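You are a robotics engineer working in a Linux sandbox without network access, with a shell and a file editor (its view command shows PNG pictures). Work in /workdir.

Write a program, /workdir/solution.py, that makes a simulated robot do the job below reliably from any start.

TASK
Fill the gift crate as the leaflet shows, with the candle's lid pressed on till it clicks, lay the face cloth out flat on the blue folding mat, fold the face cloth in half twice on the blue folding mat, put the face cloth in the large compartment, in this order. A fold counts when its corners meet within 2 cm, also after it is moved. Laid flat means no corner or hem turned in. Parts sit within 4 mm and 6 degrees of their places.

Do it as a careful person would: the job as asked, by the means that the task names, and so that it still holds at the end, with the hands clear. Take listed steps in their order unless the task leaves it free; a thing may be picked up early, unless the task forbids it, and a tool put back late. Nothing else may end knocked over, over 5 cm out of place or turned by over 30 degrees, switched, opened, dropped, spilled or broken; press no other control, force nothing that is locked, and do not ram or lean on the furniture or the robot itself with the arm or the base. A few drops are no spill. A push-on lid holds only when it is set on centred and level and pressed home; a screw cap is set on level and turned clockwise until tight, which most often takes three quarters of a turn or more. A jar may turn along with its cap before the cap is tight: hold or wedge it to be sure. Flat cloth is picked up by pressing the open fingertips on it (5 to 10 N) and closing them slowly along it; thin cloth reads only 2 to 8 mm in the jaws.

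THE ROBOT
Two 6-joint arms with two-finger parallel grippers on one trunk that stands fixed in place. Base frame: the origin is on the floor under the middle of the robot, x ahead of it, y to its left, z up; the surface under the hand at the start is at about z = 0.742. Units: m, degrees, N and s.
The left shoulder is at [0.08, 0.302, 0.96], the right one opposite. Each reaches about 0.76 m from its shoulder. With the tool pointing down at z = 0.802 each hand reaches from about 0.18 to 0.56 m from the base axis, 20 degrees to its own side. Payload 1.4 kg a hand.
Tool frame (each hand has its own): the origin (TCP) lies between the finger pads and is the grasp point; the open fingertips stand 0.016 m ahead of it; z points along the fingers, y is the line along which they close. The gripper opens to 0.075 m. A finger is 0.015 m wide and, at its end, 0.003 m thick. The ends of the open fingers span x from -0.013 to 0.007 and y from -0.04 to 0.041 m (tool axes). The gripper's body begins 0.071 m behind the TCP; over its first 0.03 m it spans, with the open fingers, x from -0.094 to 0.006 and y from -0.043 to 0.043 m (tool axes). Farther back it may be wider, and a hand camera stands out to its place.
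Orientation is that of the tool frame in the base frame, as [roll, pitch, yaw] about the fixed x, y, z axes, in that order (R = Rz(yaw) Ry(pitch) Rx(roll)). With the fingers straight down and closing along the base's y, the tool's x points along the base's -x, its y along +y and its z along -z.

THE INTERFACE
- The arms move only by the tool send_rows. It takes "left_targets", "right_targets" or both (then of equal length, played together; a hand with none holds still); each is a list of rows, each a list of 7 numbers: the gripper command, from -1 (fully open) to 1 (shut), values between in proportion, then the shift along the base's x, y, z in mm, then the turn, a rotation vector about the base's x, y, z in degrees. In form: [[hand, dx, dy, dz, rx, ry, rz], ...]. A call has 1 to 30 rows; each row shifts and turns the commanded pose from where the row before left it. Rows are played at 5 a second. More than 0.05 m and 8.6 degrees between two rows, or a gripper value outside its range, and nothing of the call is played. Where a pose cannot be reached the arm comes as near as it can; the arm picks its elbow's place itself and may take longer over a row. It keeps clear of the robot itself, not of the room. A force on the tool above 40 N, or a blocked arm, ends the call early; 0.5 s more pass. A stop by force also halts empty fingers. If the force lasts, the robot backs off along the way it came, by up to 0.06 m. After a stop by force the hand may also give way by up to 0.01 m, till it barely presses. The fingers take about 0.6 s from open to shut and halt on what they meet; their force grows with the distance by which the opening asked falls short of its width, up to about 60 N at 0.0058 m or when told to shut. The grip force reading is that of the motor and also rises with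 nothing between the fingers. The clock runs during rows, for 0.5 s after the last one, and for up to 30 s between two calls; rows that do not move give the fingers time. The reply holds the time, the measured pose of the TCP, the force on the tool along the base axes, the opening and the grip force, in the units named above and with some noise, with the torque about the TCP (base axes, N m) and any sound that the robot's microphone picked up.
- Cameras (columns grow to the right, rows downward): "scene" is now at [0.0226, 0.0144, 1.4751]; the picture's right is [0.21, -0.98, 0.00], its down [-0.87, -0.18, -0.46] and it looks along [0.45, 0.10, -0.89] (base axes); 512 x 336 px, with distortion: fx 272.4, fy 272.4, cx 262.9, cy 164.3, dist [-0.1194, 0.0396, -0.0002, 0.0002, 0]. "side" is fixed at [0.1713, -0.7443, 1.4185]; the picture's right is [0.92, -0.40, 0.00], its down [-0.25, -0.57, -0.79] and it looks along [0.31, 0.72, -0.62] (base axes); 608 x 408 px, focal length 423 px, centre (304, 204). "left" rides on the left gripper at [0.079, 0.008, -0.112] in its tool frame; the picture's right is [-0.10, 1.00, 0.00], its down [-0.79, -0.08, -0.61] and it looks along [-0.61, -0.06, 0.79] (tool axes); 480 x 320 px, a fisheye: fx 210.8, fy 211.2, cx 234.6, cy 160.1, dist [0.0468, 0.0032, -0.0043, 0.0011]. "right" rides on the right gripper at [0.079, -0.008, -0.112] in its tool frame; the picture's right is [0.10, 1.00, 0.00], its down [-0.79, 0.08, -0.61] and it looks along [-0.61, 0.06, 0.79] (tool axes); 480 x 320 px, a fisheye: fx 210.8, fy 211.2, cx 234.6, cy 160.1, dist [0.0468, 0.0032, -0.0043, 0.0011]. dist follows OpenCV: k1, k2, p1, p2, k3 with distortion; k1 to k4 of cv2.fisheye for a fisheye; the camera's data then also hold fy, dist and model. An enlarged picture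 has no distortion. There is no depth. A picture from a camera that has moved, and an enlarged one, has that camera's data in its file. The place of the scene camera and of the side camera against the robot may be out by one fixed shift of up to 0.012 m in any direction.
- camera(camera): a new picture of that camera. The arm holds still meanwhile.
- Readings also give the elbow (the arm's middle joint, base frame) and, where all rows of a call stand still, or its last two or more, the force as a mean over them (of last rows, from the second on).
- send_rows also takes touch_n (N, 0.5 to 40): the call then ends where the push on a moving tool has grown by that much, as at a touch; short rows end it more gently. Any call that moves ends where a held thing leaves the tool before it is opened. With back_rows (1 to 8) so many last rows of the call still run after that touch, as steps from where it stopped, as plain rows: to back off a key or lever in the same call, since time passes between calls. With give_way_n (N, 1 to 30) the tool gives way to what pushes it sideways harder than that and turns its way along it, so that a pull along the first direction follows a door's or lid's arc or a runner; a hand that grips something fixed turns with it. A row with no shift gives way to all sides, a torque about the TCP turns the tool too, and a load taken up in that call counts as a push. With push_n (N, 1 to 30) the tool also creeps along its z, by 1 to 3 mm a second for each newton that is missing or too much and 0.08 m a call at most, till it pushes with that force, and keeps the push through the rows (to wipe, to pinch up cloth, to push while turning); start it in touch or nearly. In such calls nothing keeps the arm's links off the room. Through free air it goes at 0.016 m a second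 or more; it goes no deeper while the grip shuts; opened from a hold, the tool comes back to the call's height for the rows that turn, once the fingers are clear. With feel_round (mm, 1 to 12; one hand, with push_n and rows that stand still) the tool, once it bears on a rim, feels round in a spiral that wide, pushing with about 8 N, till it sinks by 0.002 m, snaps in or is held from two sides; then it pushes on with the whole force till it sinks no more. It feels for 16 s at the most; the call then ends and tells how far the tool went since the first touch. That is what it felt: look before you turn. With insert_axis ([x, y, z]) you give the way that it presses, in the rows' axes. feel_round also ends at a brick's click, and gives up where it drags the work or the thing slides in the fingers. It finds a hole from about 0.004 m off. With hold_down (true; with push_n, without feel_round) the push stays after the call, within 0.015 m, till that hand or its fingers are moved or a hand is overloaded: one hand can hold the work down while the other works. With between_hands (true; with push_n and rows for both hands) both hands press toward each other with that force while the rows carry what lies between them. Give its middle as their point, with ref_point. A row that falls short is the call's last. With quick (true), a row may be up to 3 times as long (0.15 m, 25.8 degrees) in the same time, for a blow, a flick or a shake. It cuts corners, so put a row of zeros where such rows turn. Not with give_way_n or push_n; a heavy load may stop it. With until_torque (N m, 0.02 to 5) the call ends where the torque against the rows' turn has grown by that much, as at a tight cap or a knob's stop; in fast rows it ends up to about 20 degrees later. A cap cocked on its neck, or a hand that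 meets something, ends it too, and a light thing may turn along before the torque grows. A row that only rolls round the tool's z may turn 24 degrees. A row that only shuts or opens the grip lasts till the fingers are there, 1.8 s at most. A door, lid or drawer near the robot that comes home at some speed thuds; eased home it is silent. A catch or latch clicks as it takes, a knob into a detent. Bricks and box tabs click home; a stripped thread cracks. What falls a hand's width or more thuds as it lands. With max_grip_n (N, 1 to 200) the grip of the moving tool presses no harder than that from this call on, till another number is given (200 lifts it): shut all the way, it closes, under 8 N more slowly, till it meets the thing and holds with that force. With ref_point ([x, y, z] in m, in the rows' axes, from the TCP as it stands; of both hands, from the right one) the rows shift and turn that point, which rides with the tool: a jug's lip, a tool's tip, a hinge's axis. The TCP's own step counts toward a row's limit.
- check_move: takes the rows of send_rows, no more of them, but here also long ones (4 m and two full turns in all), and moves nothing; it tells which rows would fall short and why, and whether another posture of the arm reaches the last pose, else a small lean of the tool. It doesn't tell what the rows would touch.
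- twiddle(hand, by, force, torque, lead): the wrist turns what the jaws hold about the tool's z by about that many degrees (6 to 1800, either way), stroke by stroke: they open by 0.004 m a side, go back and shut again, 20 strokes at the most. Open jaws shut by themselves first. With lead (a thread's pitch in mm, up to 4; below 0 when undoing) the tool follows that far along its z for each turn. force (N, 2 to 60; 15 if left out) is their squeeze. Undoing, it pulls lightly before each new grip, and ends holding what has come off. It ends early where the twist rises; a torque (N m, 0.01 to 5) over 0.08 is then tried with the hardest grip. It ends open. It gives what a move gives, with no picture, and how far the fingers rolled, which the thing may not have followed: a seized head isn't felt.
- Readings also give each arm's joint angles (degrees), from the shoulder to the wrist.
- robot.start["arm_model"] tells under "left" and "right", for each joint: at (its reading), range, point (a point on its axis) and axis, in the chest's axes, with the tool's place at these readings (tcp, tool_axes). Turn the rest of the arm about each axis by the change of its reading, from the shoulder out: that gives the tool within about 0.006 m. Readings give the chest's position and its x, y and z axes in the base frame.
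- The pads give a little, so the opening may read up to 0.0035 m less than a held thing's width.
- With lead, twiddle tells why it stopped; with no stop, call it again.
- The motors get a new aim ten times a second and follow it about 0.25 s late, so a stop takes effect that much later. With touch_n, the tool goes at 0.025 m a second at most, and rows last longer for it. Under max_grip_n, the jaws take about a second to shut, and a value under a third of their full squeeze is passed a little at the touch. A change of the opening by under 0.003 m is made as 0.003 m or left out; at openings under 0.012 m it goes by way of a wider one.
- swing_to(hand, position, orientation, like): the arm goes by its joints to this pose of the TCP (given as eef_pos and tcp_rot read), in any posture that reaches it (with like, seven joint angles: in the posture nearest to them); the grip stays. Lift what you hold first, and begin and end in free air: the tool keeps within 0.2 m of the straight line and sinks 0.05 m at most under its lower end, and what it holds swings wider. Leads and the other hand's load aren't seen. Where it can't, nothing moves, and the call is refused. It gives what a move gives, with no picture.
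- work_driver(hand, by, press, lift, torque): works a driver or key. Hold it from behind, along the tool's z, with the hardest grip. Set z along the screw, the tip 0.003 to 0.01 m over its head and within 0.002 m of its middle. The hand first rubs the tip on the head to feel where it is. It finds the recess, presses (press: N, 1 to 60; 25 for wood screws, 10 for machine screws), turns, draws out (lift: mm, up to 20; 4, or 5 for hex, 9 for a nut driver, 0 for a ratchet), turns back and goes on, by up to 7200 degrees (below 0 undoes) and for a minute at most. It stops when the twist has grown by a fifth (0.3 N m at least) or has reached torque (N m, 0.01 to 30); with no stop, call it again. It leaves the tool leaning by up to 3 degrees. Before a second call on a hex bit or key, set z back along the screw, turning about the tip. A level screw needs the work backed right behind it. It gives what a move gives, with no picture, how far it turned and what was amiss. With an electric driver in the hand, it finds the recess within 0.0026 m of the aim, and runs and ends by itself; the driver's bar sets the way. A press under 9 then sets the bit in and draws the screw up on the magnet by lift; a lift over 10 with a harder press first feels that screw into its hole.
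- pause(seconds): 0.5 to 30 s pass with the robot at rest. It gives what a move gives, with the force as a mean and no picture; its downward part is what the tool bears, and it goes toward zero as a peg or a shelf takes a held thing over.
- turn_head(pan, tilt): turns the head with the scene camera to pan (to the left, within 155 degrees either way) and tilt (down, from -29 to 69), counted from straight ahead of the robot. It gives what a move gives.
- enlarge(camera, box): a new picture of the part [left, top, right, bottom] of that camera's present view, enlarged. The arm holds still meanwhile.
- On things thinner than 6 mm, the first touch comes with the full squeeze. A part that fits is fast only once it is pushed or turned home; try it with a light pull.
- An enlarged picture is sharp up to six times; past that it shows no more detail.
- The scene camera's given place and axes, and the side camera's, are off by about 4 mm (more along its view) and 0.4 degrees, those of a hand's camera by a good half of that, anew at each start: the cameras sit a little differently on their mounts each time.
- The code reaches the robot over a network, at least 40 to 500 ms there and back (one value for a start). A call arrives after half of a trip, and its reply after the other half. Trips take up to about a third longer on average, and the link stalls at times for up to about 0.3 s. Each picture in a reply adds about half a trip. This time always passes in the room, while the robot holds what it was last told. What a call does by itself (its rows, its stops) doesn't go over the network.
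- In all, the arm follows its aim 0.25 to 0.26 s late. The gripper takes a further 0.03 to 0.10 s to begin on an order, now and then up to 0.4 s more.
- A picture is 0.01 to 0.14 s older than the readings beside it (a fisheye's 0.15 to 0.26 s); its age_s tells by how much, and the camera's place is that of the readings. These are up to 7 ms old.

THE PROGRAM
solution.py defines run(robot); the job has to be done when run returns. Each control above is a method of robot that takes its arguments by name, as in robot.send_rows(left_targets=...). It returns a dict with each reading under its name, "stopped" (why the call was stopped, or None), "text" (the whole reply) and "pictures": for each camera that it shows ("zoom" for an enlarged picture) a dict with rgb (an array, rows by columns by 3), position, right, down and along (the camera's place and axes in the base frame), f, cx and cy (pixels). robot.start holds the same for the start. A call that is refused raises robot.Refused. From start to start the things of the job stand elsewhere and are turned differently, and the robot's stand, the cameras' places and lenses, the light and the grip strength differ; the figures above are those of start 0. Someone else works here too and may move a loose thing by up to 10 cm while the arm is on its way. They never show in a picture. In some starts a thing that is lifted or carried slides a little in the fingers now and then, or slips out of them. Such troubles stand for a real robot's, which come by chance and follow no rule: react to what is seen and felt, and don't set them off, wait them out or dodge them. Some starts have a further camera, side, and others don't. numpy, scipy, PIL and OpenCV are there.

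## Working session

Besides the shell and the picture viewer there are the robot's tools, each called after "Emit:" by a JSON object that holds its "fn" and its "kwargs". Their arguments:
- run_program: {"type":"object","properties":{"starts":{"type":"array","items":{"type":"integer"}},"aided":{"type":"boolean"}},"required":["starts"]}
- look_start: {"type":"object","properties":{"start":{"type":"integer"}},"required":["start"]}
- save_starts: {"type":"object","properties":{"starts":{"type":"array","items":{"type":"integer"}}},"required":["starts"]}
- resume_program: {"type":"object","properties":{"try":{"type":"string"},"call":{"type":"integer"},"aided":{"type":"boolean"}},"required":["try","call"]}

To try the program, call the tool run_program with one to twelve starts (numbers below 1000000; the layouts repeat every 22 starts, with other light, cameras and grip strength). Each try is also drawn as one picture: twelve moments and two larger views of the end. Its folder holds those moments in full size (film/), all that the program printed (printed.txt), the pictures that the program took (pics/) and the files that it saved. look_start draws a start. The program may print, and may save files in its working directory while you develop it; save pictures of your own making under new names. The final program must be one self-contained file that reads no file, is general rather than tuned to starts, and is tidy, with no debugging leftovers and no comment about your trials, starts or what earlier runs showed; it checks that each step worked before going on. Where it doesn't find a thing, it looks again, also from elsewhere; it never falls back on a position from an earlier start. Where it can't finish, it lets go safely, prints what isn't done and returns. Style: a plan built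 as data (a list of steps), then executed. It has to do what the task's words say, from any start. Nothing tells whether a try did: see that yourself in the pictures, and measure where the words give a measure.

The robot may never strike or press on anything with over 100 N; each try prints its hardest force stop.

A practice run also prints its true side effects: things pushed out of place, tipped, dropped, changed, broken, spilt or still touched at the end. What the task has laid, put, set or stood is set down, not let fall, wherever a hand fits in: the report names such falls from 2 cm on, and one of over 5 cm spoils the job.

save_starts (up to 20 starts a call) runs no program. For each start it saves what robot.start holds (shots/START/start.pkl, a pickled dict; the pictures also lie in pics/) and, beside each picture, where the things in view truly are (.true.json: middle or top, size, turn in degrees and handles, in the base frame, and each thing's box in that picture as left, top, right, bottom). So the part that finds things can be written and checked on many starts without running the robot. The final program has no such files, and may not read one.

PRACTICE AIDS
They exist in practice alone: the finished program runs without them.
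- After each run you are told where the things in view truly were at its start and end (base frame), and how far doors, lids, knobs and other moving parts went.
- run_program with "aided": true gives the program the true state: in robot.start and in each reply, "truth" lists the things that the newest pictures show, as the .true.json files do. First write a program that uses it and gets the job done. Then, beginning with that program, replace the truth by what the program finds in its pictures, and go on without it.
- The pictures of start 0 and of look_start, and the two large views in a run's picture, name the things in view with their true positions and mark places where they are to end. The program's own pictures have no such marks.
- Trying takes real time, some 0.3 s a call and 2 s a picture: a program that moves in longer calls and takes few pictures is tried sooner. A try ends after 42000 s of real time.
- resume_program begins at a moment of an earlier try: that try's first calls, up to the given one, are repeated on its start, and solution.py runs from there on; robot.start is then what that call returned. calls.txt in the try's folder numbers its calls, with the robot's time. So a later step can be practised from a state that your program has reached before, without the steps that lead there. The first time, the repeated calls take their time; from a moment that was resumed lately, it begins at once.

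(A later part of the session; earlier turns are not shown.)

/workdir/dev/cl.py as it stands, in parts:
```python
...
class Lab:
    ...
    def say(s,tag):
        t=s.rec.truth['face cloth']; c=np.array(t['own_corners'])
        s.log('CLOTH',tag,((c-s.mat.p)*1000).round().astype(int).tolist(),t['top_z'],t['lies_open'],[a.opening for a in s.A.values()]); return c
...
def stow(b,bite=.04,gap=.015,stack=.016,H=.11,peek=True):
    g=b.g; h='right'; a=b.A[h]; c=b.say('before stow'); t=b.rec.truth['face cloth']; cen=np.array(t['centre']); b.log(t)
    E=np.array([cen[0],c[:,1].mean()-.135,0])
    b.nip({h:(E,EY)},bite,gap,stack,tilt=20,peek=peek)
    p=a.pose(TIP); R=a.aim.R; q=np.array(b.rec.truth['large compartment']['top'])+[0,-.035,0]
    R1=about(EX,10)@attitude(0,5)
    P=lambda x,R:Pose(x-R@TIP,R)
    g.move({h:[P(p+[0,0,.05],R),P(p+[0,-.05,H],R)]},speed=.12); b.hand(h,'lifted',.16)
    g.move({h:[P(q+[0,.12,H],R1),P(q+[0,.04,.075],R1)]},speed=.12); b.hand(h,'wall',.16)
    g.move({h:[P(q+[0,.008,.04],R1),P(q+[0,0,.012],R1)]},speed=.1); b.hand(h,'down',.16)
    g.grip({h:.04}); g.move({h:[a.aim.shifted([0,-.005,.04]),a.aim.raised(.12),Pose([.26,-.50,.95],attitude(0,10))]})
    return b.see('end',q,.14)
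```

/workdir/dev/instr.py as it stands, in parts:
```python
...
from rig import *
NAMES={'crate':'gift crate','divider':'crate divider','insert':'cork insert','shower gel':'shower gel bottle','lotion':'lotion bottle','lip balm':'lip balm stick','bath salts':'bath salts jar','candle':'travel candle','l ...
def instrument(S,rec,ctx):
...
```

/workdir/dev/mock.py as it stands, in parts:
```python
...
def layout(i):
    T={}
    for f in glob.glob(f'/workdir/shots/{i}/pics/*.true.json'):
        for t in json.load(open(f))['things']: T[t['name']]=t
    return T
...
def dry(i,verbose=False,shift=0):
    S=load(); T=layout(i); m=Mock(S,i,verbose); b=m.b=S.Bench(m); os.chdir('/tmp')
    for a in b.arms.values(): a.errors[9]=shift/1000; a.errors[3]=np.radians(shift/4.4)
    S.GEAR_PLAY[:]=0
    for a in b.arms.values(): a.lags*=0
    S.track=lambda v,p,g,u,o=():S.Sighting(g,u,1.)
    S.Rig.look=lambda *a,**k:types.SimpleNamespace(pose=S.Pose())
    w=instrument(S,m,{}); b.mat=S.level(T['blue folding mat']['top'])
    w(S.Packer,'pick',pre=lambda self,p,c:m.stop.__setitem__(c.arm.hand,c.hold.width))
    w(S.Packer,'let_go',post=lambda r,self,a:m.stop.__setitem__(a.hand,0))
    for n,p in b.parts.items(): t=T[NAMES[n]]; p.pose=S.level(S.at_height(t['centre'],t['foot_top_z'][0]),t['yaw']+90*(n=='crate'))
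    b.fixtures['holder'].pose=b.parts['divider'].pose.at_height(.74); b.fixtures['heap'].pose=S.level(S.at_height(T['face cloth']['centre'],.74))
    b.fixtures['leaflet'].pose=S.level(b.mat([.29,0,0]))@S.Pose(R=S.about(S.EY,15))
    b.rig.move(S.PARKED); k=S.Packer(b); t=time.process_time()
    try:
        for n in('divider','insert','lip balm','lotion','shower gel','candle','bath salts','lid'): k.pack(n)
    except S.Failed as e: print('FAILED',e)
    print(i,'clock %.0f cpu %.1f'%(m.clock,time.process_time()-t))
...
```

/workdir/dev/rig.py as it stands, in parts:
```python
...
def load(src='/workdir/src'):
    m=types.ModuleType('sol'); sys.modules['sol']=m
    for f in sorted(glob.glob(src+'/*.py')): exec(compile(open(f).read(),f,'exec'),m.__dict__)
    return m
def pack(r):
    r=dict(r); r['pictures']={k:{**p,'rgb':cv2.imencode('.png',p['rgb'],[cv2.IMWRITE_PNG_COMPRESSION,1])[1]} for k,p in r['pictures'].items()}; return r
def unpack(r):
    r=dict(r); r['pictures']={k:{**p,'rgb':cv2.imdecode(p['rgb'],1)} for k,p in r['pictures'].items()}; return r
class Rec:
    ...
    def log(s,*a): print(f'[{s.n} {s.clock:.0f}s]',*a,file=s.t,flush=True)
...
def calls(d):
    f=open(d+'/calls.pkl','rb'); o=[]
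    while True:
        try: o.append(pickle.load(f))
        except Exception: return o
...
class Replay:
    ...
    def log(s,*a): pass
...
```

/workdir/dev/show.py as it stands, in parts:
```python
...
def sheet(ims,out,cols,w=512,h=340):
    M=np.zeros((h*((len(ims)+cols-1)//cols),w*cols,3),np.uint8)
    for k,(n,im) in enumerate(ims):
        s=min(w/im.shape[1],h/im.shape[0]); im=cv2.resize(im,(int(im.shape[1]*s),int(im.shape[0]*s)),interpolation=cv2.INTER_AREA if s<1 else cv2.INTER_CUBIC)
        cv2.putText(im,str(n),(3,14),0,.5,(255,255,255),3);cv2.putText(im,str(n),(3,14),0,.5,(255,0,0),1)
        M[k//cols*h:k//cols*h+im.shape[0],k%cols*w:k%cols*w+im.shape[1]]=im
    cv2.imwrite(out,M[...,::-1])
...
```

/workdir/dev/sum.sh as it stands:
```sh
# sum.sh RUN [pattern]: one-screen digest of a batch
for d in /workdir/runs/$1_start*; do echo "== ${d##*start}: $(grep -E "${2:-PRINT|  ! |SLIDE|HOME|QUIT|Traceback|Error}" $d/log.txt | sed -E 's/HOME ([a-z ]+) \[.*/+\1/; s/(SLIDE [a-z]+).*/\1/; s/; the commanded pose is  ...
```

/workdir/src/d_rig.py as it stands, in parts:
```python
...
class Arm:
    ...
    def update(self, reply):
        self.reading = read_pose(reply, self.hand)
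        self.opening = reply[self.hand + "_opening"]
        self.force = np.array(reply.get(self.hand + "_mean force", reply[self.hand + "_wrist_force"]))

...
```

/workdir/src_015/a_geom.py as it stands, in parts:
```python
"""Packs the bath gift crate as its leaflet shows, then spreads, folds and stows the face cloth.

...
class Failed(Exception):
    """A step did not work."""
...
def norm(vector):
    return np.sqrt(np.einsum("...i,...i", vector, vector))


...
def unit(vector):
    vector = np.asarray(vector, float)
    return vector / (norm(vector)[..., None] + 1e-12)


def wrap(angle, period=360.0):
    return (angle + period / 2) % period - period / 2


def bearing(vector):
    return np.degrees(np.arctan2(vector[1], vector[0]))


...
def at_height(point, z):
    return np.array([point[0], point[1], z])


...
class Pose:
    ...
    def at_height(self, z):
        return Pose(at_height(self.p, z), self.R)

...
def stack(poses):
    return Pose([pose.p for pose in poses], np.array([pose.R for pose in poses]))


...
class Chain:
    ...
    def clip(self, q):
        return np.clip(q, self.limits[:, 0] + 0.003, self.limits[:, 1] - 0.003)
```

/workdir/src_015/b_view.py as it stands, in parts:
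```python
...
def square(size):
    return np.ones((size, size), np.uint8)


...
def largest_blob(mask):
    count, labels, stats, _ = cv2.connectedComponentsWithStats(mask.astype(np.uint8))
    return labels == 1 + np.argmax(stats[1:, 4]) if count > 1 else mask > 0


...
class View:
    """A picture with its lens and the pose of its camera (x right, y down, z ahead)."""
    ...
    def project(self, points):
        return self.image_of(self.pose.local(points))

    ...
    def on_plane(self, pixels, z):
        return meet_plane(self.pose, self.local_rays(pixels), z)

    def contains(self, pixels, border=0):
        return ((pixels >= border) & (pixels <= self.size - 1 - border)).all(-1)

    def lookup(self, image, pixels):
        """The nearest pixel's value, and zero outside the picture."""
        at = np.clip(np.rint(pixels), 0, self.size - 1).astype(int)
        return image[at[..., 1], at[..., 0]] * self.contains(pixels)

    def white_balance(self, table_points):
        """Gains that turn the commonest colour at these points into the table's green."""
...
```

```bash
cd /workdir/dev; grep -h CLOTH ../runs/006_start{2,18,15}/log.txt | cut -c1-170; for s in 2 4 6 7 12 15 18 20; do grep -h "CLOTH start" ../runs/006_start$s/log.txt | cut -c1-150; done; python show.py 4 0.8 006_2:37,51,60,64,67,72 006_18:36-75
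```

```text
[34 28s] CLOTH start [[-69, 380, 6], [-153, 324, 1], [-126, 169, 3], [-5, 363, 2]] 0.799 0.33 0.075 0.075
[45 50s] CLOTH dragged [[-44, 206, 1], [-111, 26, 4], [68, -160, 3], [134, 94, 5]] 0.772 0.73 0.0302 0.075
[55 68s] CLOTH hang [[-86, 142, 52], [-92, -118, 65], [-92, -126, 275], [-92, 114, 275]] 1.043 0.18 0.0039 0.0036
[57 73s] CLOTH laid [[-132, 144, 3], [-121, -132, 4], [110, -127, 2], [113, 114, 3]] 0.778 0.89 0.0039 0.0036
[61 79s] CLOTH flat [[-132, 144, 3], [-121, -132, 4], [130, -138, 4], [139, 124, 4]] 0.765 0.94 0.03 0.0297
[69 99s] CLOTH over [[-125, 148, 1], [-108, -128, 4], [-107, -124, 15], [-113, 134, 10]] 0.771 0.41 0.0042 0.0039
[74 105s] CLOTH fold1 [[-122, 147, 3], [-109, -129, 3], [-153, -129, 7], [-172, 142, 7]] 0.762 0.57 0.0302 0.03
[82 124s] CLOTH over2 [[-134, 10, 18], [-114, -115, 3], [-159, -114, 7], [-140, -109, 43]] 0.785 0.31 0.0053 0.03
[87 131s] CLOTH fold2 [[-133, 11, 16], [-114, -115, 3], [-158, -114, 7], [-139, -142, 3]] 0.781 0.34 0.0302 0.03
[95 146s] CLOTH carry [[-92, -207, 139], [-73, -256, 153], [-112, -278, 173], [-91, -292, 147]] 0.956 0.19 0.0302 0.0109
[100 154s] CLOTH end [[-93, -268, 22], [-75, -327, 7], [-118, -369, 9], [-94, -389, 8]] 0.791 0.28 0.0302 0.03
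[34 26s] CLOTH start [[-71, 363, 1], [-160, 321, 1], [-150, 167, 3], [-10, 344, 2]] 0.8 0.33 0.0749 0.0749
[47 44s] CLOTH dragged [[-71, 363, 1], [-160, 321, 1], [-150, 167, 3], [-10, 344, 2]] 0.8 0.33 0.0301 0.0749
[55 60s] CLOTH hang [[-55, 142, 62], [-98, -110, 47], [-100, -129, 287], [-92, 104, 281]] 1.045 0.16 0.0038 0.0028
[57 65s] CLOTH laid [[-127, 168, 3], [-146, -109, 4], [101, -130, 10], [108, 109, 2]] 0.769 0.87 0.0038 0.0028
[61 70s] CLOTH flat [[-127, 168, 3], [-146, -109, 4], [101, -129, 11], [138, 117, 4]] 0.771 0.89 0.0301 0.0297
[68 89s] CLOTH over [[-108, 165, 2], [-128, -112, 3], [-124, -105, 27], [-109, 158, 13]] 0.786 0.4 0.0049 0.0084
[73 95s] CLOTH fold1 [[-110, 163, 3], [-128, -112, 3], [-124, -108, 18], [-103, 163, 22]] 0.769 0.44 0.0297 0.0304
[81 114s] CLOTH over2 [[-115, -56, 32], [-126, -101, 3], [-206, -71, 3], [-162, -57, 56]] 0.798 0.28 0.0077 0.0304
[86 120s] CLOTH fold2 [[-127, -106, 22], [-125, -100, 3], [-205, -71, 2], [-173, -123, 1]] 0.779 0.34 0.0297 0.0304
[95 136s] CLOTH carry [[-62, -244, 201], [-48, -308, 92], [-142, -236, 189], [-104, -266, 167]] 0.962 0.18 0.0297 0.0091
[100 144s] CLOTH end [[-67, -379, 21], [-35, -346, 7], [-128, -349, 31], [-104, -388, 7]] 0.78 0.32 0.0297 0.0297
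[34 24s] CLOTH start [[-100, 337, 1], [-170, 264, 1], [-114, 123, 3], [-36, 331, 4]] 0.8 0.33 0.075 0.075
[46 51s] CLOTH dragged [[-86, 160, 3], [-93, 42, 4], [75, -163, 3], [85, 105, 5]] 0.78 0.55 0.0297 0.075
[55 66s] CLOTH hang [[-116, 146, 39], [-142, -109, 46], [-100, -119, 286], [-97, 124, 286]] 1.039 0.17 0.003 0.0023
[57 70s] CLOTH laid [[-150, 147, 3], [-145, -131, 4], [102, -121, 9], [100, 125, 9]] 0.772 0.89 0.003 0.0023
[61 75s] CLOTH flat [[-151, 147, 3], [-145, -131, 4], [100, -125, 3], [122, 128, 3]] 0.771 0.91 0.03 0.0302
[69 94s] CLOTH over [[-140, 144, 2], [-135, -131, 3], [-110, -120, 15], [-143, 143, 15]] 0.768 0.44 0.0046 0.0022
[74 99s] CLOTH fold1 [[-141, 144, 3], [-135, -131, 3], [-191, -128, 2], [-181, 145, 7]] 0.762 0.57 0.0296 0.0302
[80 114s] CLOTH over2 [[-188, 23, 3], [-140, -118, 3], [-196, -113, 3], [-157, -88, 52]] 0.794 0.33 0.0039 0.0302
[85 120s] CLOTH fold2 [[-189, 22, 1], [-139, -118, 3], [-196, -114, 2], [-172, -140, 10]] 0.78 0.35 0.0299 0.0302
[94 140s] CLOTH carry [[-107, -231, 95], [-63, -82, 4], [-139, -172, 8], [-65, -291, 149]] 0.953 0.27 0.0299 0.0067
[99 148s] CLOTH end [[-128, -273, 22], [-25, -84, 4], [-170, -193, 37], [-68, -389, 7]] 0.796 0.47 0.0299 0.0297
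[34 28s] CLOTH start [[-69, 380, 6], [-153, 324, 1], [-126, 169, 3], [-5, 363, 2]] 0.799 0.33 0.075 0.075
[34 24s] CLOTH start [[-75, 308, 1], [-153, 251, 1], [-144, 102, 3], [-3, 268, 3]] 0.801 0.32 0.075 0.075
[34 22s] CLOTH start [[-69, 336, 1], [-160, 304, 1], [-171, 157, 1], [-11, 313, 2]] 0.8 0.31 0.075 0.075
[34 37s] CLOTH start [[-81, 381, 1], [-162, 325, 1], [-153, 173, 1], [-10, 346, 2]] 0.799 0.33 0.075 0.075
[34 30s] CLOTH start [[-25, 364, 3], [-103, 303, 1], [-72, 150, 3], [48, 342, 3]] 0.798 0.33 0.0749 0.0749
[34 24s] CLOTH start [[-100, 337, 1], [-170, 264, 1], [-114, 123, 3], [-36, 331, 4]] 0.8 0.33 0.075 0.075
[34 26s] CLOTH start [[-71, 363, 1], [-160, 321, 1], [-150, 167, 3], [-10, 344, 2]] 0.8 0.33 0.0749 0.0749
[34 34s] CLOTH start [[-44, 391, 1], [-136, 363, 1], [-144, 209, 1], [19, 374, 2]] 0.799 0.33 0.075 0.075
11
```

View /workdir/view/a.png

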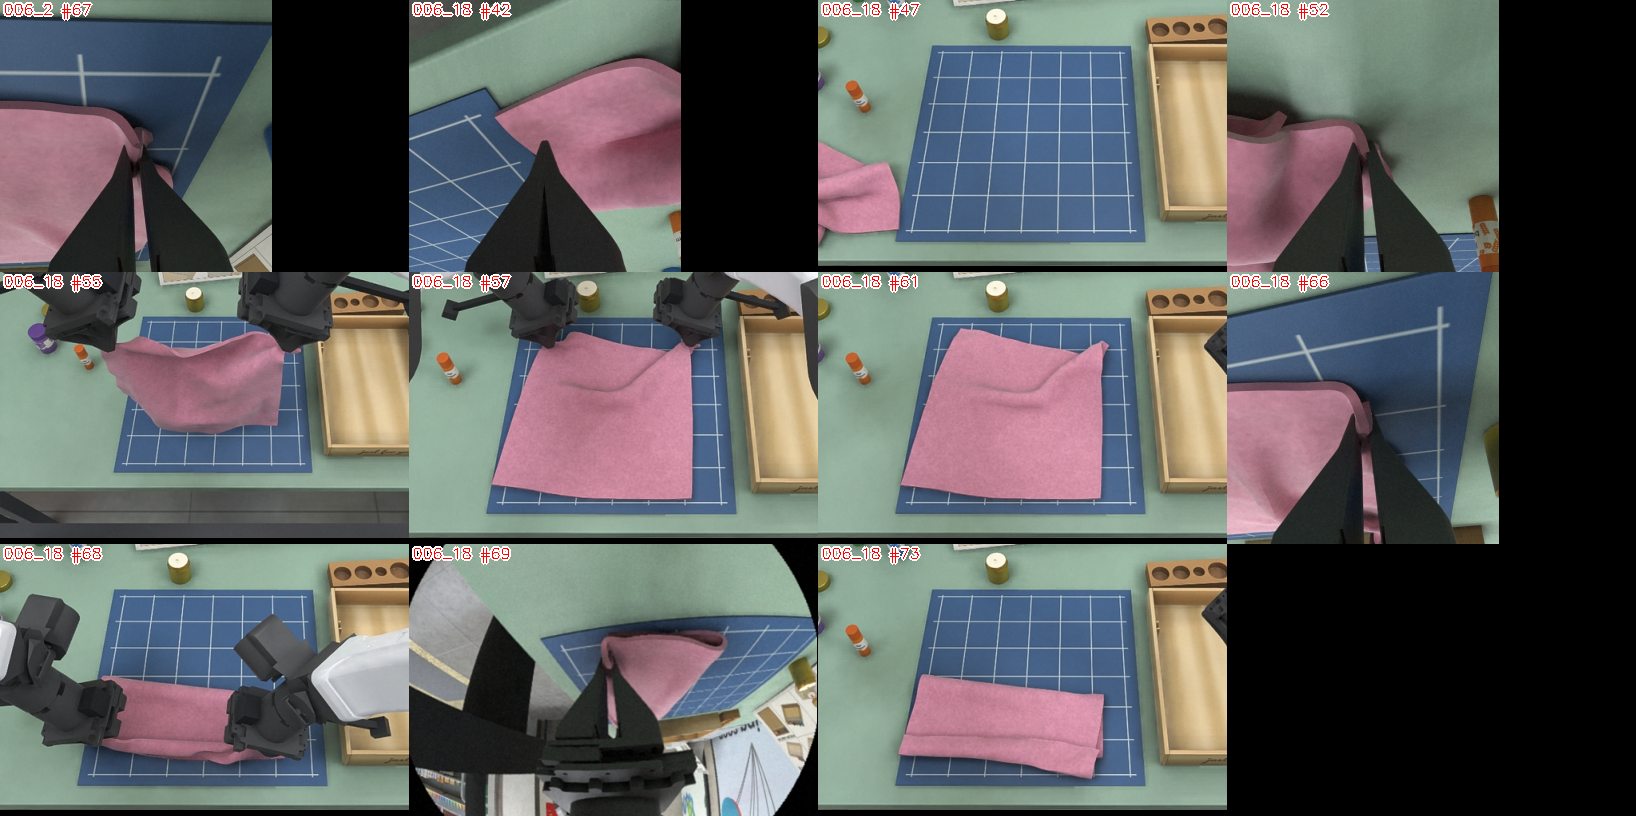

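```bash
cd /workdir/dev; cat > heaps.py <<'EOF'
from rig import *
from show import sheet
import json
S=load(); globals().update({k:v for k,v in S.__dict__.items() if not k.startswith('__')})
ims=[]
for i in range(22):
    T={}
    for f in glob.glob(f'/workdir/shots/{i}/pics/*.true.json'):
        for t in json.load(open(f))['things']: T[t['name']]=t
    c=np.array(T['face cloth']['own_corners']); m=np.array(T['blue folding mat']['top'])
    print(i,m[:2],(c[:,:2]*1000).astype(int).tolist(),'CD %.0f'%(1000*norm(c[2]-c[3])),'rC %.2f'%norm(c[2,:2]-(.06,-.3)),[ (n,np.round(t.get('centre',t.get('top'))[:2],2).tolist()) for n,t in T.items() if n not in('face cloth','blue folding mat','large compartment','gift crate','crate divider','cork insert','shower gel bottle','lotion bottle','lip balm stick','bath salts jar','travel candle','candle lid') and 'place' not in n and 'hole' not in n][:3] if i<2 else '')
for d in sorted(glob.glob('/workdir/runs/015_start*')):
    C=calls(d); T={}
    for name,k,r in C[:30]:
        for t in r.get('truth',[]): T[t['name']]=t
    cen=np.array(T['face cloth']['centre']); best=None
    for name,k,r in C[15:30]:
        if name=='enlarge' and k['camera']=='scene':
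            v=View(unpack(r)['pictures']['zoom'])
            if v.contains(v.project(cen),20): best=v; break
    if best is None: continue
    g=np.stack(np.meshgrid(np.arange(.16,-.16,-.001),np.arange(.18,-.18,-.001),0,indexing='ij'),-1)[:,:,0]+at_height(cen,.744)
    px=best.project(g).astype(np.float32); im=(cv2.remap(best.rgb,px[...,0],px[...,1],cv2.INTER_LINEAR)*255).astype(np.uint8)
    for j,p in enumerate(T['face cloth']['own_corners']):
        u=(int(180-(p[1]-cen[1])*1000),int(160-(p[0]-cen[0])*1000)); cv2.circle(im,u,3,(0,0,255),1); cv2.putText(im,'ABCD'[j],u,0,.5,(0,0,0))
    ims.append((d[-2:],im))
sheet(ims,'/workdir/view/a.png',4,360,320)
EOF
python heaps.py
```

```text
0 [0.38  0.065] [[309, 496], [219, 451], [213, 299], [375, 462]] CD 230 rC 0.62 []
1 [ 0.48  -0.085] [[428, 344], [336, 302], [338, 146], [487, 314]] CD 225 rC 0.53 []
2 [0.48  0.065] [[411, 445], [327, 389], [354, 234], [475, 428]] CD 229 rC 0.61 
3 [0.43  0.115] [[355, 427], [283, 362], [308, 214], [428, 409]] CD 229 rC 0.57 
4 [0.43  0.115] [[355, 423], [277, 366], [286, 217], [427, 383]] CD 218 rC 0.56 
5 [ 0.38  -0.085] [[291, 268], [210, 211], [222, 62], [360, 241]] CD 226 rC 0.40 
6 [0.48  0.065] [[411, 401], [320, 369], [309, 222], [469, 378]] CD 223 rC 0.58 
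7 [ 0.48  -0.035] [[399, 346], [318, 290], [327, 138], [470, 311]] CD 224 rC 0.51 
8 [0.43  0.065] [[353, 419], [280, 351], [327, 204], [426, 410]] CD 229 rC 0.57 
9 [0.48  0.015] [[414, 344], [332, 286], [359, 132], [481, 324]] CD 227 rC 0.53 
10 [ 0.48  -0.035] [[399, 346], [321, 289], [329, 142], [469, 309]] CD 218 rC 0.52 
11 [0.38  0.115] [[310, 438], [231, 379], [264, 222], [383, 428]] CD 238 rC 0.56 
12 [ 0.43  -0.035] [[405, 329], [327, 268], [358, 115], [478, 307]] CD 226 rC 0.51 
13 [ 0.53  -0.085] [[507, 229], [427, 169], [452, 16], [577, 206]] CD 227 rC 0.50 
14 [ 0.43  -0.035] [[361, 320], [282, 263], [314, 106], [436, 311]] CD 239 rC 0.48 
15 [0.43  0.065] [[330, 402], [260, 329], [316, 188], [394, 396]] CD 222 rC 0.55 
16 [ 0.48  -0.085] [[389, 231], [300, 182], [311, 24], [451, 208]] CD 231 rC 0.41 
17 [0.43  0.115] [[366, 499], [275, 455], [275, 300], [417, 466]] CD 218 rC 0.64 
18 [0.43  0.065] [[359, 428], [270, 386], [280, 232], [420, 409]] CD 226 rC 0.58 
19 [ 0.48  -0.035] [[408, 311], [322, 257], [328, 104], [475, 279]] CD 229 rC 0.48 
20 [0.43  0.115] [[386, 506], [294, 478], [286, 324], [449, 489]] CD 232 rC 0.66 
21 [ 0.48  -0.035] [[378, 301], [313, 224], [368, 81], [445, 296]] CD 228 rC 0.49 
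```

View /workdir/view/a.png

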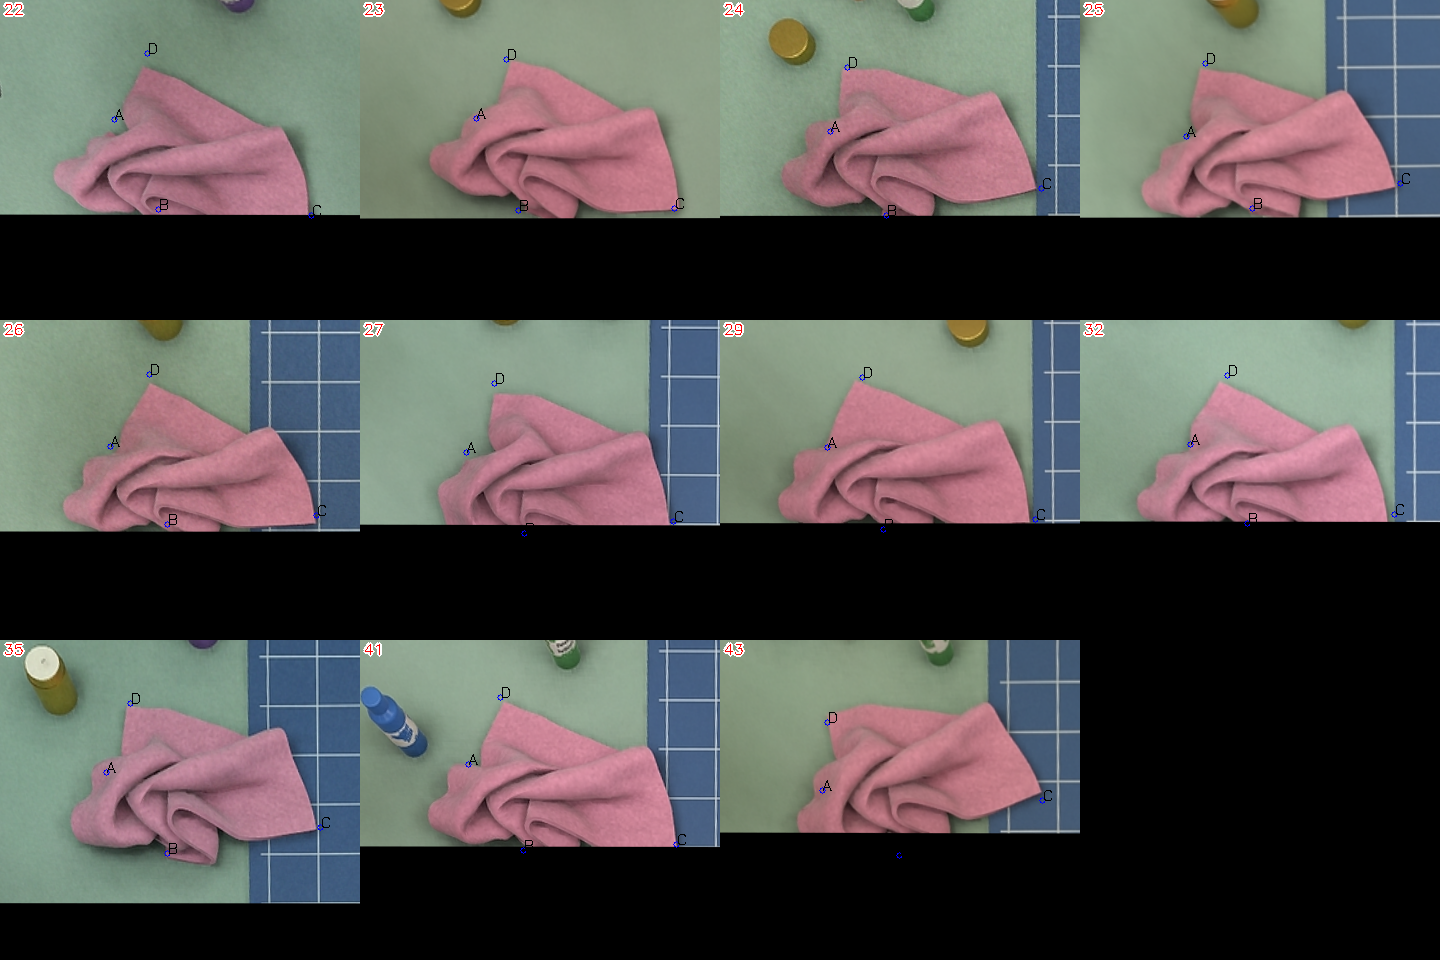

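```bash
cd /workdir/dev; a=""; b=""; for s in 2 4 6 7 12 15 20; do n=$(grep "CLOTH dragged" ../runs/006_start$s/log.txt | sed -E 's/\[([0-9]+).*/\1/'); a="$a 006_$s:$n";  n=$(grep "CLOTH flat" ../runs/006_start$s/log.txt | sed -E 's/\[([0-9]+).*/\1/'); [ -n "$n" ] && b="$b 006_$s:$n"; grep -h "shut" ../runs/006_start$s/log.txt | head -3 | tr '\n' ' '; echo; done; python show.py 5 0.62 $a $b; python - <<'EOF'
import pickle
s=pickle.load(open('/workdir/shots/2/start.pkl','rb'))
for h in('left','right'): print(s['arm_model'][h]['range'],s['arm_model'][h]['at'])
EOF
cat /tmp/mock_m10.txt
```

```text
[39 41s] left shut 0.0031 [-0.97  0.33  6.79] [51 64s] left shut 0.0039 [-0.59  0.62  7.03] [51 64s] right shut 0.0039 [-1.35 -0.63  6.63] 
[41 37s] left shut 0.0 [-0.23  0.04  0.6 ] [53 65s] left shut 0.0022 [-1.12  0.11  7.43] [53 65s] right shut 0.0 [-0.57 -0.62  7.96] 
[41 45s] left shut 0.0034 [-0.91  0.15  5.09] [52 68s] left shut 0.0211 [-1.67  1.22  8.69] [52 68s] right shut 0.0203 [-2.73 -1.85  6.71] 
[39 56s] left shut 0.0063 [-1.09  0.61  8.08] [50 86s] left shut 0.0044 [-3.14  1.96  9.48] [50 86s] right shut 0.0031 [ 0.22 -0.53  6.68] 
[40 45s] left shut 0.0033 [-3.15  2.53 11.34] [51 71s] left shut 0.0073 [1.35 0.97 8.1 ] [51 71s] right shut 0.0059 [-0.55 -0.66  7.74] 
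[40 42s] left shut 0.0039 [-1.04  0.58  3.72] [51 62s] left shut 0.003 [0.07 0.5  7.35] [51 62s] right shut 0.0024 [-1.48 -0.93  6.96] 
[40 49s] left shut 0.0 [-0.26  0.09  4.68] 
13
[[-148.0, 173.0], [-88.0, 118.0], [0.0, 0.0], [2.0, 175.0], [-88.0, 88.0], [2.0, 178.0], [-118.0, 118.0]] [-45.78, 3.67, 0.0, 105.14, 71.31, 90.41, -45.27]
[[-148.0, 173.0], [-88.0, 118.0], [0.0, 0.0], [2.0, 175.0], [-88.0, 88.0], [2.0, 178.0], [-118.0, 118.0]] [44.69, 18.23, 0.0, 87.29, 74.19, 90.04, 44.06]
```

View /workdir/view/a.png

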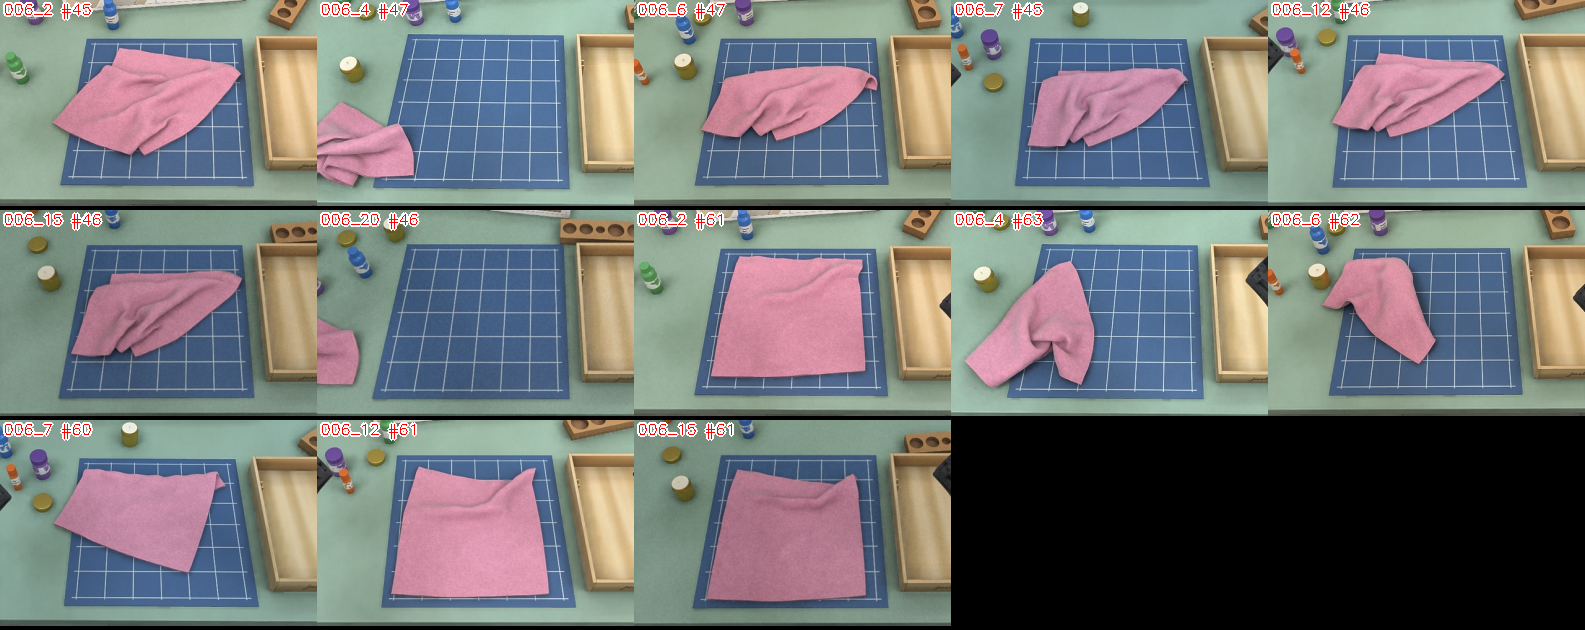

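```bash
cd /workdir; cat > src/h_outline.py <<'EOF'


# ---------------------------------------------------------------- seeing the cloth

CLOTH_SIDE = 0.28
CLOTH_THICKNESS = 0.004


@dataclass
class Corner:
    """A corner of the cloth's outline, the way it points, and its flaw: under 1 where it is sharp and square."""
    point: np.ndarray
    outward: np.ndarray
    flaw: float


class Outline:
    """The outline of the cloth in one picture: a point every millimetre, counter-clockwise seen from above."""

    def __init__(self, view, z):
        mask = largest_blob(cv2.GaussianBlur(np.float32(view.mask("cloth")), (0, 0), 1) > 0.5)
        if mask.sum() < 300:
            raise Failed("the face cloth is not to be seen")
        contour = max(cv2.findContours(np.uint8(mask), cv2.RETR_EXTERNAL, cv2.CHAIN_APPROX_NONE)[0], key=len)[:, 0]
        points = view.on_plane(ndimage.gaussian_filter1d(np.float64(contour), 1, 0, mode="wrap"), z)
        way = np.cumsum(norm(points - np.roll(points, 1, 0)))
        self.points = np.stack([np.interp(np.arange(0, way[-1], 0.001), way, x, period=way[-1]) for x in points.T], 1)
        self.area = cv2.contourArea(np.float32(self.points[:, :2]))
        self.middle = self.points.mean(0)
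        self.normals = np.cross(unit(self.ahead(3) - self.ahead(-3)), UP)
        beside = view.project(self.points + 0.005 * self.normals)
        self.free = view.lookup(~view.fingers, beside)
        self.corners = self.find_corners()

    def ahead(self, millimetres):
        return np.roll(self.points, -millimetres, 0)

    def turning(self, near, far):
        """The angle by which the outline turns between its stretches so far before and behind each point."""
        before, after = self.ahead(-near) - self.ahead(-far), self.ahead(far) - self.ahead(near)
        return wrap(bearing(after.T) - bearing(before.T))

    def find_corners(self):
        tight, wide, corners = self.turning(0, 6), self.turning(5, 20), []
        for i in np.flatnonzero((tight == ndimage.maximum_filter1d(tight, 25, mode="wrap")) & (wide > 35)):
            near = np.roll(self.points, 20 - i, 0)[:41]
            before, after = unit(near[15] - near[0]), unit(near[40] - near[25])
            tip = near[15] + before * np.cross(near[25] - near[15], after)[2] / np.cross(before, after)[2]
            gap = norm(near - tip).min()
            hidden = 1 - np.roll(self.free, 20 - i)[:41].mean()
            corners.append(Corner(near[20], unit(before - after), (gap * 1000, wide[i], tight[i], self.turning(20, 45)[i], hidden)))
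        return corners
EOF
cd dev; cat > corners.py <<'EOF'
from rig import *
from show import sheet
S=load(); globals().update({k:v for k,v in S.__dict__.items() if not k.startswith('__')})
rows=[]
for d in sorted(glob.glob('/workdir/runs/006_start*')):
    C=calls(d); g=None; L={int(l[1:].split()[0]):l.split()[3] for l in open(d+'/log.txt') if 'CLOTH' in l}
    for j,(name,k,r) in enumerate(C):
        if name=='camera' and k['camera']=='scene' and g is None:
            v=View(unpack(r)['pictures']['scene']); g=v.white_balance(CHART[100:350:10, 80:620:10].reshape(-1, 3) + TABLE_Z * UP)
        if L.get(j) in('start','dragged','flat'):
            v=View(unpack(r)['pictures']['zoom'],g); c=np.array([t for t in r['truth'] if t['name']=='face cloth'][0]['own_corners'])
            try: o=Outline(v,.744)
            except Failed: continue
            s=''
            for q in o.corners:
                e=norm((c-q.point)[:,:2]); s+=' %s(%.1f %d %d %d%s)'%('ABCD'[e.argmin()] if e.min()<.018 else '-',*q.flaw[:4],' H' if q.flaw[4]>.2 else '')
            print(d[-2:],L[j][:4],'%.2f'%(o.area/.28**2),s)
EOF
python corners.py; cat /tmp/mock_m10.txt
```

```text
12 star 0.11  -(0.7 58 56 82 H) A(2.0 71 38 23) -(2.2 67 28 81) -(1.7 59 24 119) B(0.2 43 63 44 H) -(2.3 83 45 124 H) -(0.3 40 70 165 H)
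12 drag 0.50  D(1.5 81 56 35) -(1.1 52 34 1) A(1.3 93 77 98) B(1.5 76 55 14) C(1.8 86 58 113)
12 flat 0.85  A(2.0 92 67 90) B(1.0 81 65 86) C(4.4 127 85 136) D(1.9 93 64 94)
15 star 0.26  -(0.0 69 68 78 H) A(0.4 49 55 -22 H) -(0.5 52 73 68 H) -(2.0 62 23 122) B(0.5 43 59 -19 H) -(1.8 88 61 -1 H) C(1.3 91 74 99) -(0.9 72 63 81 H) -(9.3 147 88 177 H) -(0.9 53 39 67 H)
15 drag 0.52  D(1.5 85 64 23) -(1.1 50 32 14) A(1.0 93 80 95) B(1.3 80 60 10) C(1.4 84 60 109)
15 flat 0.87  D(1.3 87 67 89) A(1.7 93 68 90) B(1.3 81 63 86) C(5.1 116 52 117)
18 star 0.28  D(1.3 84 66 116) -(3.0 83 35 31) -(3.1 90 38 67) -(1.2 38 16 43) -(1.1 90 74 8) C(0.6 90 85 94) -(0.7 70 88 45 H) -(0.9 89 77 87 H) -(0.5 44 60 -21 H) -(1.1 37 17 -11 H) -(2.4 101 72 137 H)
18 drag 0.15  -(1.9 132 115 131 H) -(1.9 146 135 60 H) C(1.2 92 77 95) -(1.5 67 40 48)
18 flat 0.86  D(0.5 68 61 83) A(1.5 92 70 89) B(1.7 85 62 85) C(4.1 116 54 131)
t2 star 0.27  -(1.1 83 68 94) A(2.7 81 36 -16) -(2.7 76 28 69) -(1.2 35 13 45) -(1.7 82 55 30) C(1.4 90 72 98) -(1.0 80 69 83 H) -(0.3 41 49 -20 H) -(2.3 105 77 116 H)
t2 drag 0.67  -(1.6 87 59 76) -(1.2 92 75 88) B(0.6 54 47 -5) B(0.5 61 55 8) C(1.2 75 57 101)
t2 flat 0.86  -(1.0 75 60 82) A(1.1 91 76 89) B(1.6 81 59 87) C(1.6 93 73 102)
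20 star 0.16  -(0.9 89 78 100 H) -(0.4 51 54 -17 H) B(1.7 124 110 62 H) -(1.9 86 58 21) C(1.7 95 76 99) -(0.1 40 40 49 H)
20 drag 0.10  -(0.8 133 126 132 H) -(0.3 68 64 73 H) C(1.8 88 62 93) -(1.0 58 41 36)
t4 star 0.25  -(1.9 97 74 115 H) -(1.1 70 49 43 H) -(0.4 38 37 61 H) -(2.6 133 115 68 H) -(1.0 77 63 5) C(1.6 94 76 102) -(3.2 142 119 82 H) -(1.3 91 75 152 H) -(3.6 115 73 113 H)
t4 drag 0.25  D(1.4 85 64 83) A(0.3 45 43 48 H) -(0.0 43 62 52 H) -(0.6 76 66 8) C(0.9 95 83 100) -(1.9 73 43 35)
t4 flat 0.44  -(1.5 82 61 83) -(1.4 58 31 81) -(0.9 41 26 57) C(1.4 95 79 108) D(1.7 73 47 99)
t6 star 0.26  -(1.0 90 77 96 H) -(0.3 45 48 -17 H) -(2.6 110 75 101 H) -(4.4 102 37 85) -(1.3 44 17 40) -(0.7 73 65 3) C(1.1 95 85 102) -(1.6 69 42 43)
t6 drag 0.48  -(1.7 64 34 70) A(1.7 91 68 92) -(0.9 54 34 -15) -(1.0 69 54 -73) B(1.0 78 64 3) C(3.0 103 63 85) -(1.2 49 24 139)
t6 flat 0.37  -(1.9 69 36 74) A(2.0 98 72 122) -(0.9 45 28 17) B(1.9 85 54 95) -(0.9 55 43 56)
t7 star 0.29  D(1.0 83 70 84) -(3.1 81 30 5) -(1.4 61 33 78) -(2.8 75 27 113) -(1.2 35 14 32) B(0.1 37 62 -23 H) -(2.1 88 58 5) C(1.3 92 75 98) -(1.8 70 39 62) -(1.1 85 71 76 H) -(0.4 39 47 -16 H) -(1.9 95 69 104 H)
t7 drag 0.48  D(0.5 46 63 27) -(1.3 53 30 40) A(1.7 95 74 97) B(1.1 80 63 8) C(1.0 75 58 102) -(0.2 36 25 67)
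t7 flat 0.66  -(1.7 76 50 79) A(2.0 93 66 88) B(1.1 80 64 87) C(1.7 90 65 67) -(1.6 85 60 104)
0 clock 251 cpu 9.3
1 clock 278 cpu 8.5
2 [11 22]  SLIDE insert right [-35.8   2.3  20. ] [ 0.64  0.08 -0.77] [-18.5 -23.6   0. ] to [ 0.749 -0.252  0.74 ] -15
2 [14 29] HIT right insert [-0.0051] [0.0144] 1
2 [14 29] HIT right insert [-0.0065] [0.0185] 1
2 [14 29] HIT right insert [-0.0048] [0.0215] 1
2 clock 293 cpu 9.1
3 clock 269 cpu 8.8
4 clock 278 cpu 9.4
5 [15 29] HIT right leaflet [0.03] [0.03] -0.002882610986250044
5 clock 247 cpu 9.1
6 [11 24]  SLIDE insert right [21.   0.1 20. ] [ 0.7   0.09 -0.71] [-18.4 -23.7   0. ] to [ 0.747 -0.229  0.74 ] -162
6 [14 30] HIT right insert [-0.0041] [0.0109] 1
6 [14 30] HIT right insert [-0.0066] [0.0109] 1
6 [14 30] HIT right insert [-0.0058] [0.0109] 1
6 [14 30] HIT right insert [-0.0079] [0.0109] 1
6 [14 30] HIT right insert [-0.0081] [0.0109] 1
6 clock 293 cpu 9.6
7 [11 23]  SLIDE insert right [30.6  4.1 20. ] [ 0.8  -0.19 -0.57] [-70.1 -97.4   0. ] to [ 0.669 -0.531  0.74 ] -96
7 [14 29] HIT right insert [-0.0063] [0.0133] 1
7 clock 290 cpu 9.8
8 clock 268 cpu 9.4
9 clock 277 cpu 8.8
10 [11 22]  SLIDE insert right [67.2  4.1 20. ] [ 0.7  -0.11 -0.71] [-28.8 116.5   0. ] to [ 0.758 -0.289  0.74 ] 175
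10 [14 28] HIT right insert [-0.0084] [0.0204] 1
10 [14 28] HIT right insert [-0.0045] [0.026] 1
10 [19 42] HIT right leaflet [0.03] [0.03] -0.0029987480233193958
10 clock 291 cpu 8.7
11 clock 254 cpu 9.2
12 clock 274 cpu 9.8
13 [1 2]  SLIDE crate right [-108.     0.4   30. ] [ 0.17 -0.04 -0.98] [-39.4  -7.    0. ] to [ 0.491 -0.383  0.74 ] 2
13 [4 7] HIT right crate [-0.0051] [0.0191] 1
13 [4 7] HIT right crate [-0.005] [0.021] 1
13 [15 32]  SLIDE insert right [66.   1.7 20. ] [ 0.62 -0.17 -0.77] [-104.3  -59.4    0. ] to [ 0.677 -0.511  0.74 ] -155
13 [18 38] HIT right insert [-0.005] [0.0188] 1
13 [18 38] HIT right insert [-0.0047] [0.028] 1
13 [121 258]  SLIDE lid right [ 5.8  2.8 13. ] [ 0.78  0.26 -0.57] [-42.6 -14.4   0. ] to [ 0.676 -0.091  0.74 ] -7
13 [123 263] HIT right lid [-0.0026] [0.0167] 1
13 [123 263] HIT right lid [-0.0029] [0.0164] 1
13 [124 265] HIT right lid [-0.0074] [0.0119] 1
13 [124 265] HIT right lid [-0.0085] [0.0083] 1
13 [124 265] HIT right lid [-0.0078] [0.0102] 1
13 [124 265] HIT right lid [-0.0056] [0.0102] 1
13 clock 314 cpu 10.4
14 clock 266 cpu 9.7
15 clock 254 cpu 9.6
16 [11 23]  SLIDE insert right [-40.4  -5.2  20. ] [ 0.73 -0.24 -0.64] [-107.2  -53.9    0. ] to [ 0.64  -0.544  0.74 ] 47
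16 [14 30] HIT right insert [-0.006] [0.0156] 1
16 [14 30] HIT right insert [-0.0077] [0.0258] 1
16 clock 298 cpu 10.7
17 clock 269 cpu 9.5
18 clock 268 cpu 9.8
19 [114 236]  SLIDE lid left [-4.5 -5.9 13. ] [ 0.86 -0.08 -0.5 ] [-89.6   8.5   0. ] to [0.693 0.24  0.74 ] 122
19 [117 242] HIT left lid [-0.0072] [0.0088] 1
19 [117 242] HIT left lid [-0.0085] [0.0028] 1
19 [117 242] HIT left lid [-0.0075] [0.0028] 1
19 clock 296 cpu 9.3
20 clock 271 cpu 9.3
21 [11 22]  SLIDE insert right [-37.3   4.4  20. ] [ 0.7  -0.06 -0.71] [ -55.3 -106.5    0. ] to [ 0.728 -0.479  0.74 ] -19
21 [14 28] HIT right insert [-0.0055] [0.0153] 1
21 [14 28] HIT right insert [-0.0081] [0.0212] 1
21 [14 28] HIT right insert [-0.0064] [0.0282] 1
21 clock 290 cpu 10.3
```

```bash
cd /workdir/dev; cat > corners.py <<'EOF'
from rig import *
from show import sheet
S=load(); globals().update({k:v for k,v in S.__dict__.items() if not k.startswith('__')})
ims=[]
def draw(v,o,tag):
    px=v.project(o.points); lo=np.maximum(px.min(0)-25,0).astype(int); hi=(px.max(0)+25).astype(int); s=min(520/(hi-lo)[0],360/(hi-lo)[1])
    im=cv2.resize((np.clip(v.rgb,0,1)*255).astype(np.uint8)[lo[1]:hi[1],lo[0]:hi[0]],None,fx=s,fy=s,interpolation=cv2.INTER_CUBIC)
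    for p,f in zip((px-lo+.5)*s,o.free): cv2.circle(im,tuple(p.astype(int).tolist()),0,(0,0,255) if f else (255,255,0))
    for q in o.corners:
        u=((v.project(q.point)-lo)*s).astype(int); cv2.putText(im,'%.1f %d %d'%q.flaw[:3],(int(u[0])-40,int(u[1])),0,.45,(0,0,0),1,cv2.LINE_AA)
    ims.append((tag,im))
for d in sorted(glob.glob('/workdir/runs/015_start*'))[2:11]:
    C=calls(d); T={}
    for name,k,r in C[:30]:
        for t in r.get('truth',[]): T[t['name']]=t
        if name=='camera' and k['camera']=='scene':
            v=View(unpack(r)['pictures']['scene']); g=v.white_balance(CHART[100:350:10, 80:620:10].reshape(-1, 3) + TABLE_Z * UP)
    cen=np.array(T['face cloth']['centre'])
    for name,k,r in C[15:30]:
        if name=='enlarge' and k['camera']=='scene':
            v=View(unpack(r)['pictures']['zoom'],g)
            if v.contains(v.project(cen),20): draw(v,Outline(v,.744),d[-2:]+' %s %s'%(v.size,k['box'])); break
sheet(ims,'/workdir/view/a.png',3,520,360)
EOF
python corners.py
```

```text
(no output)
```

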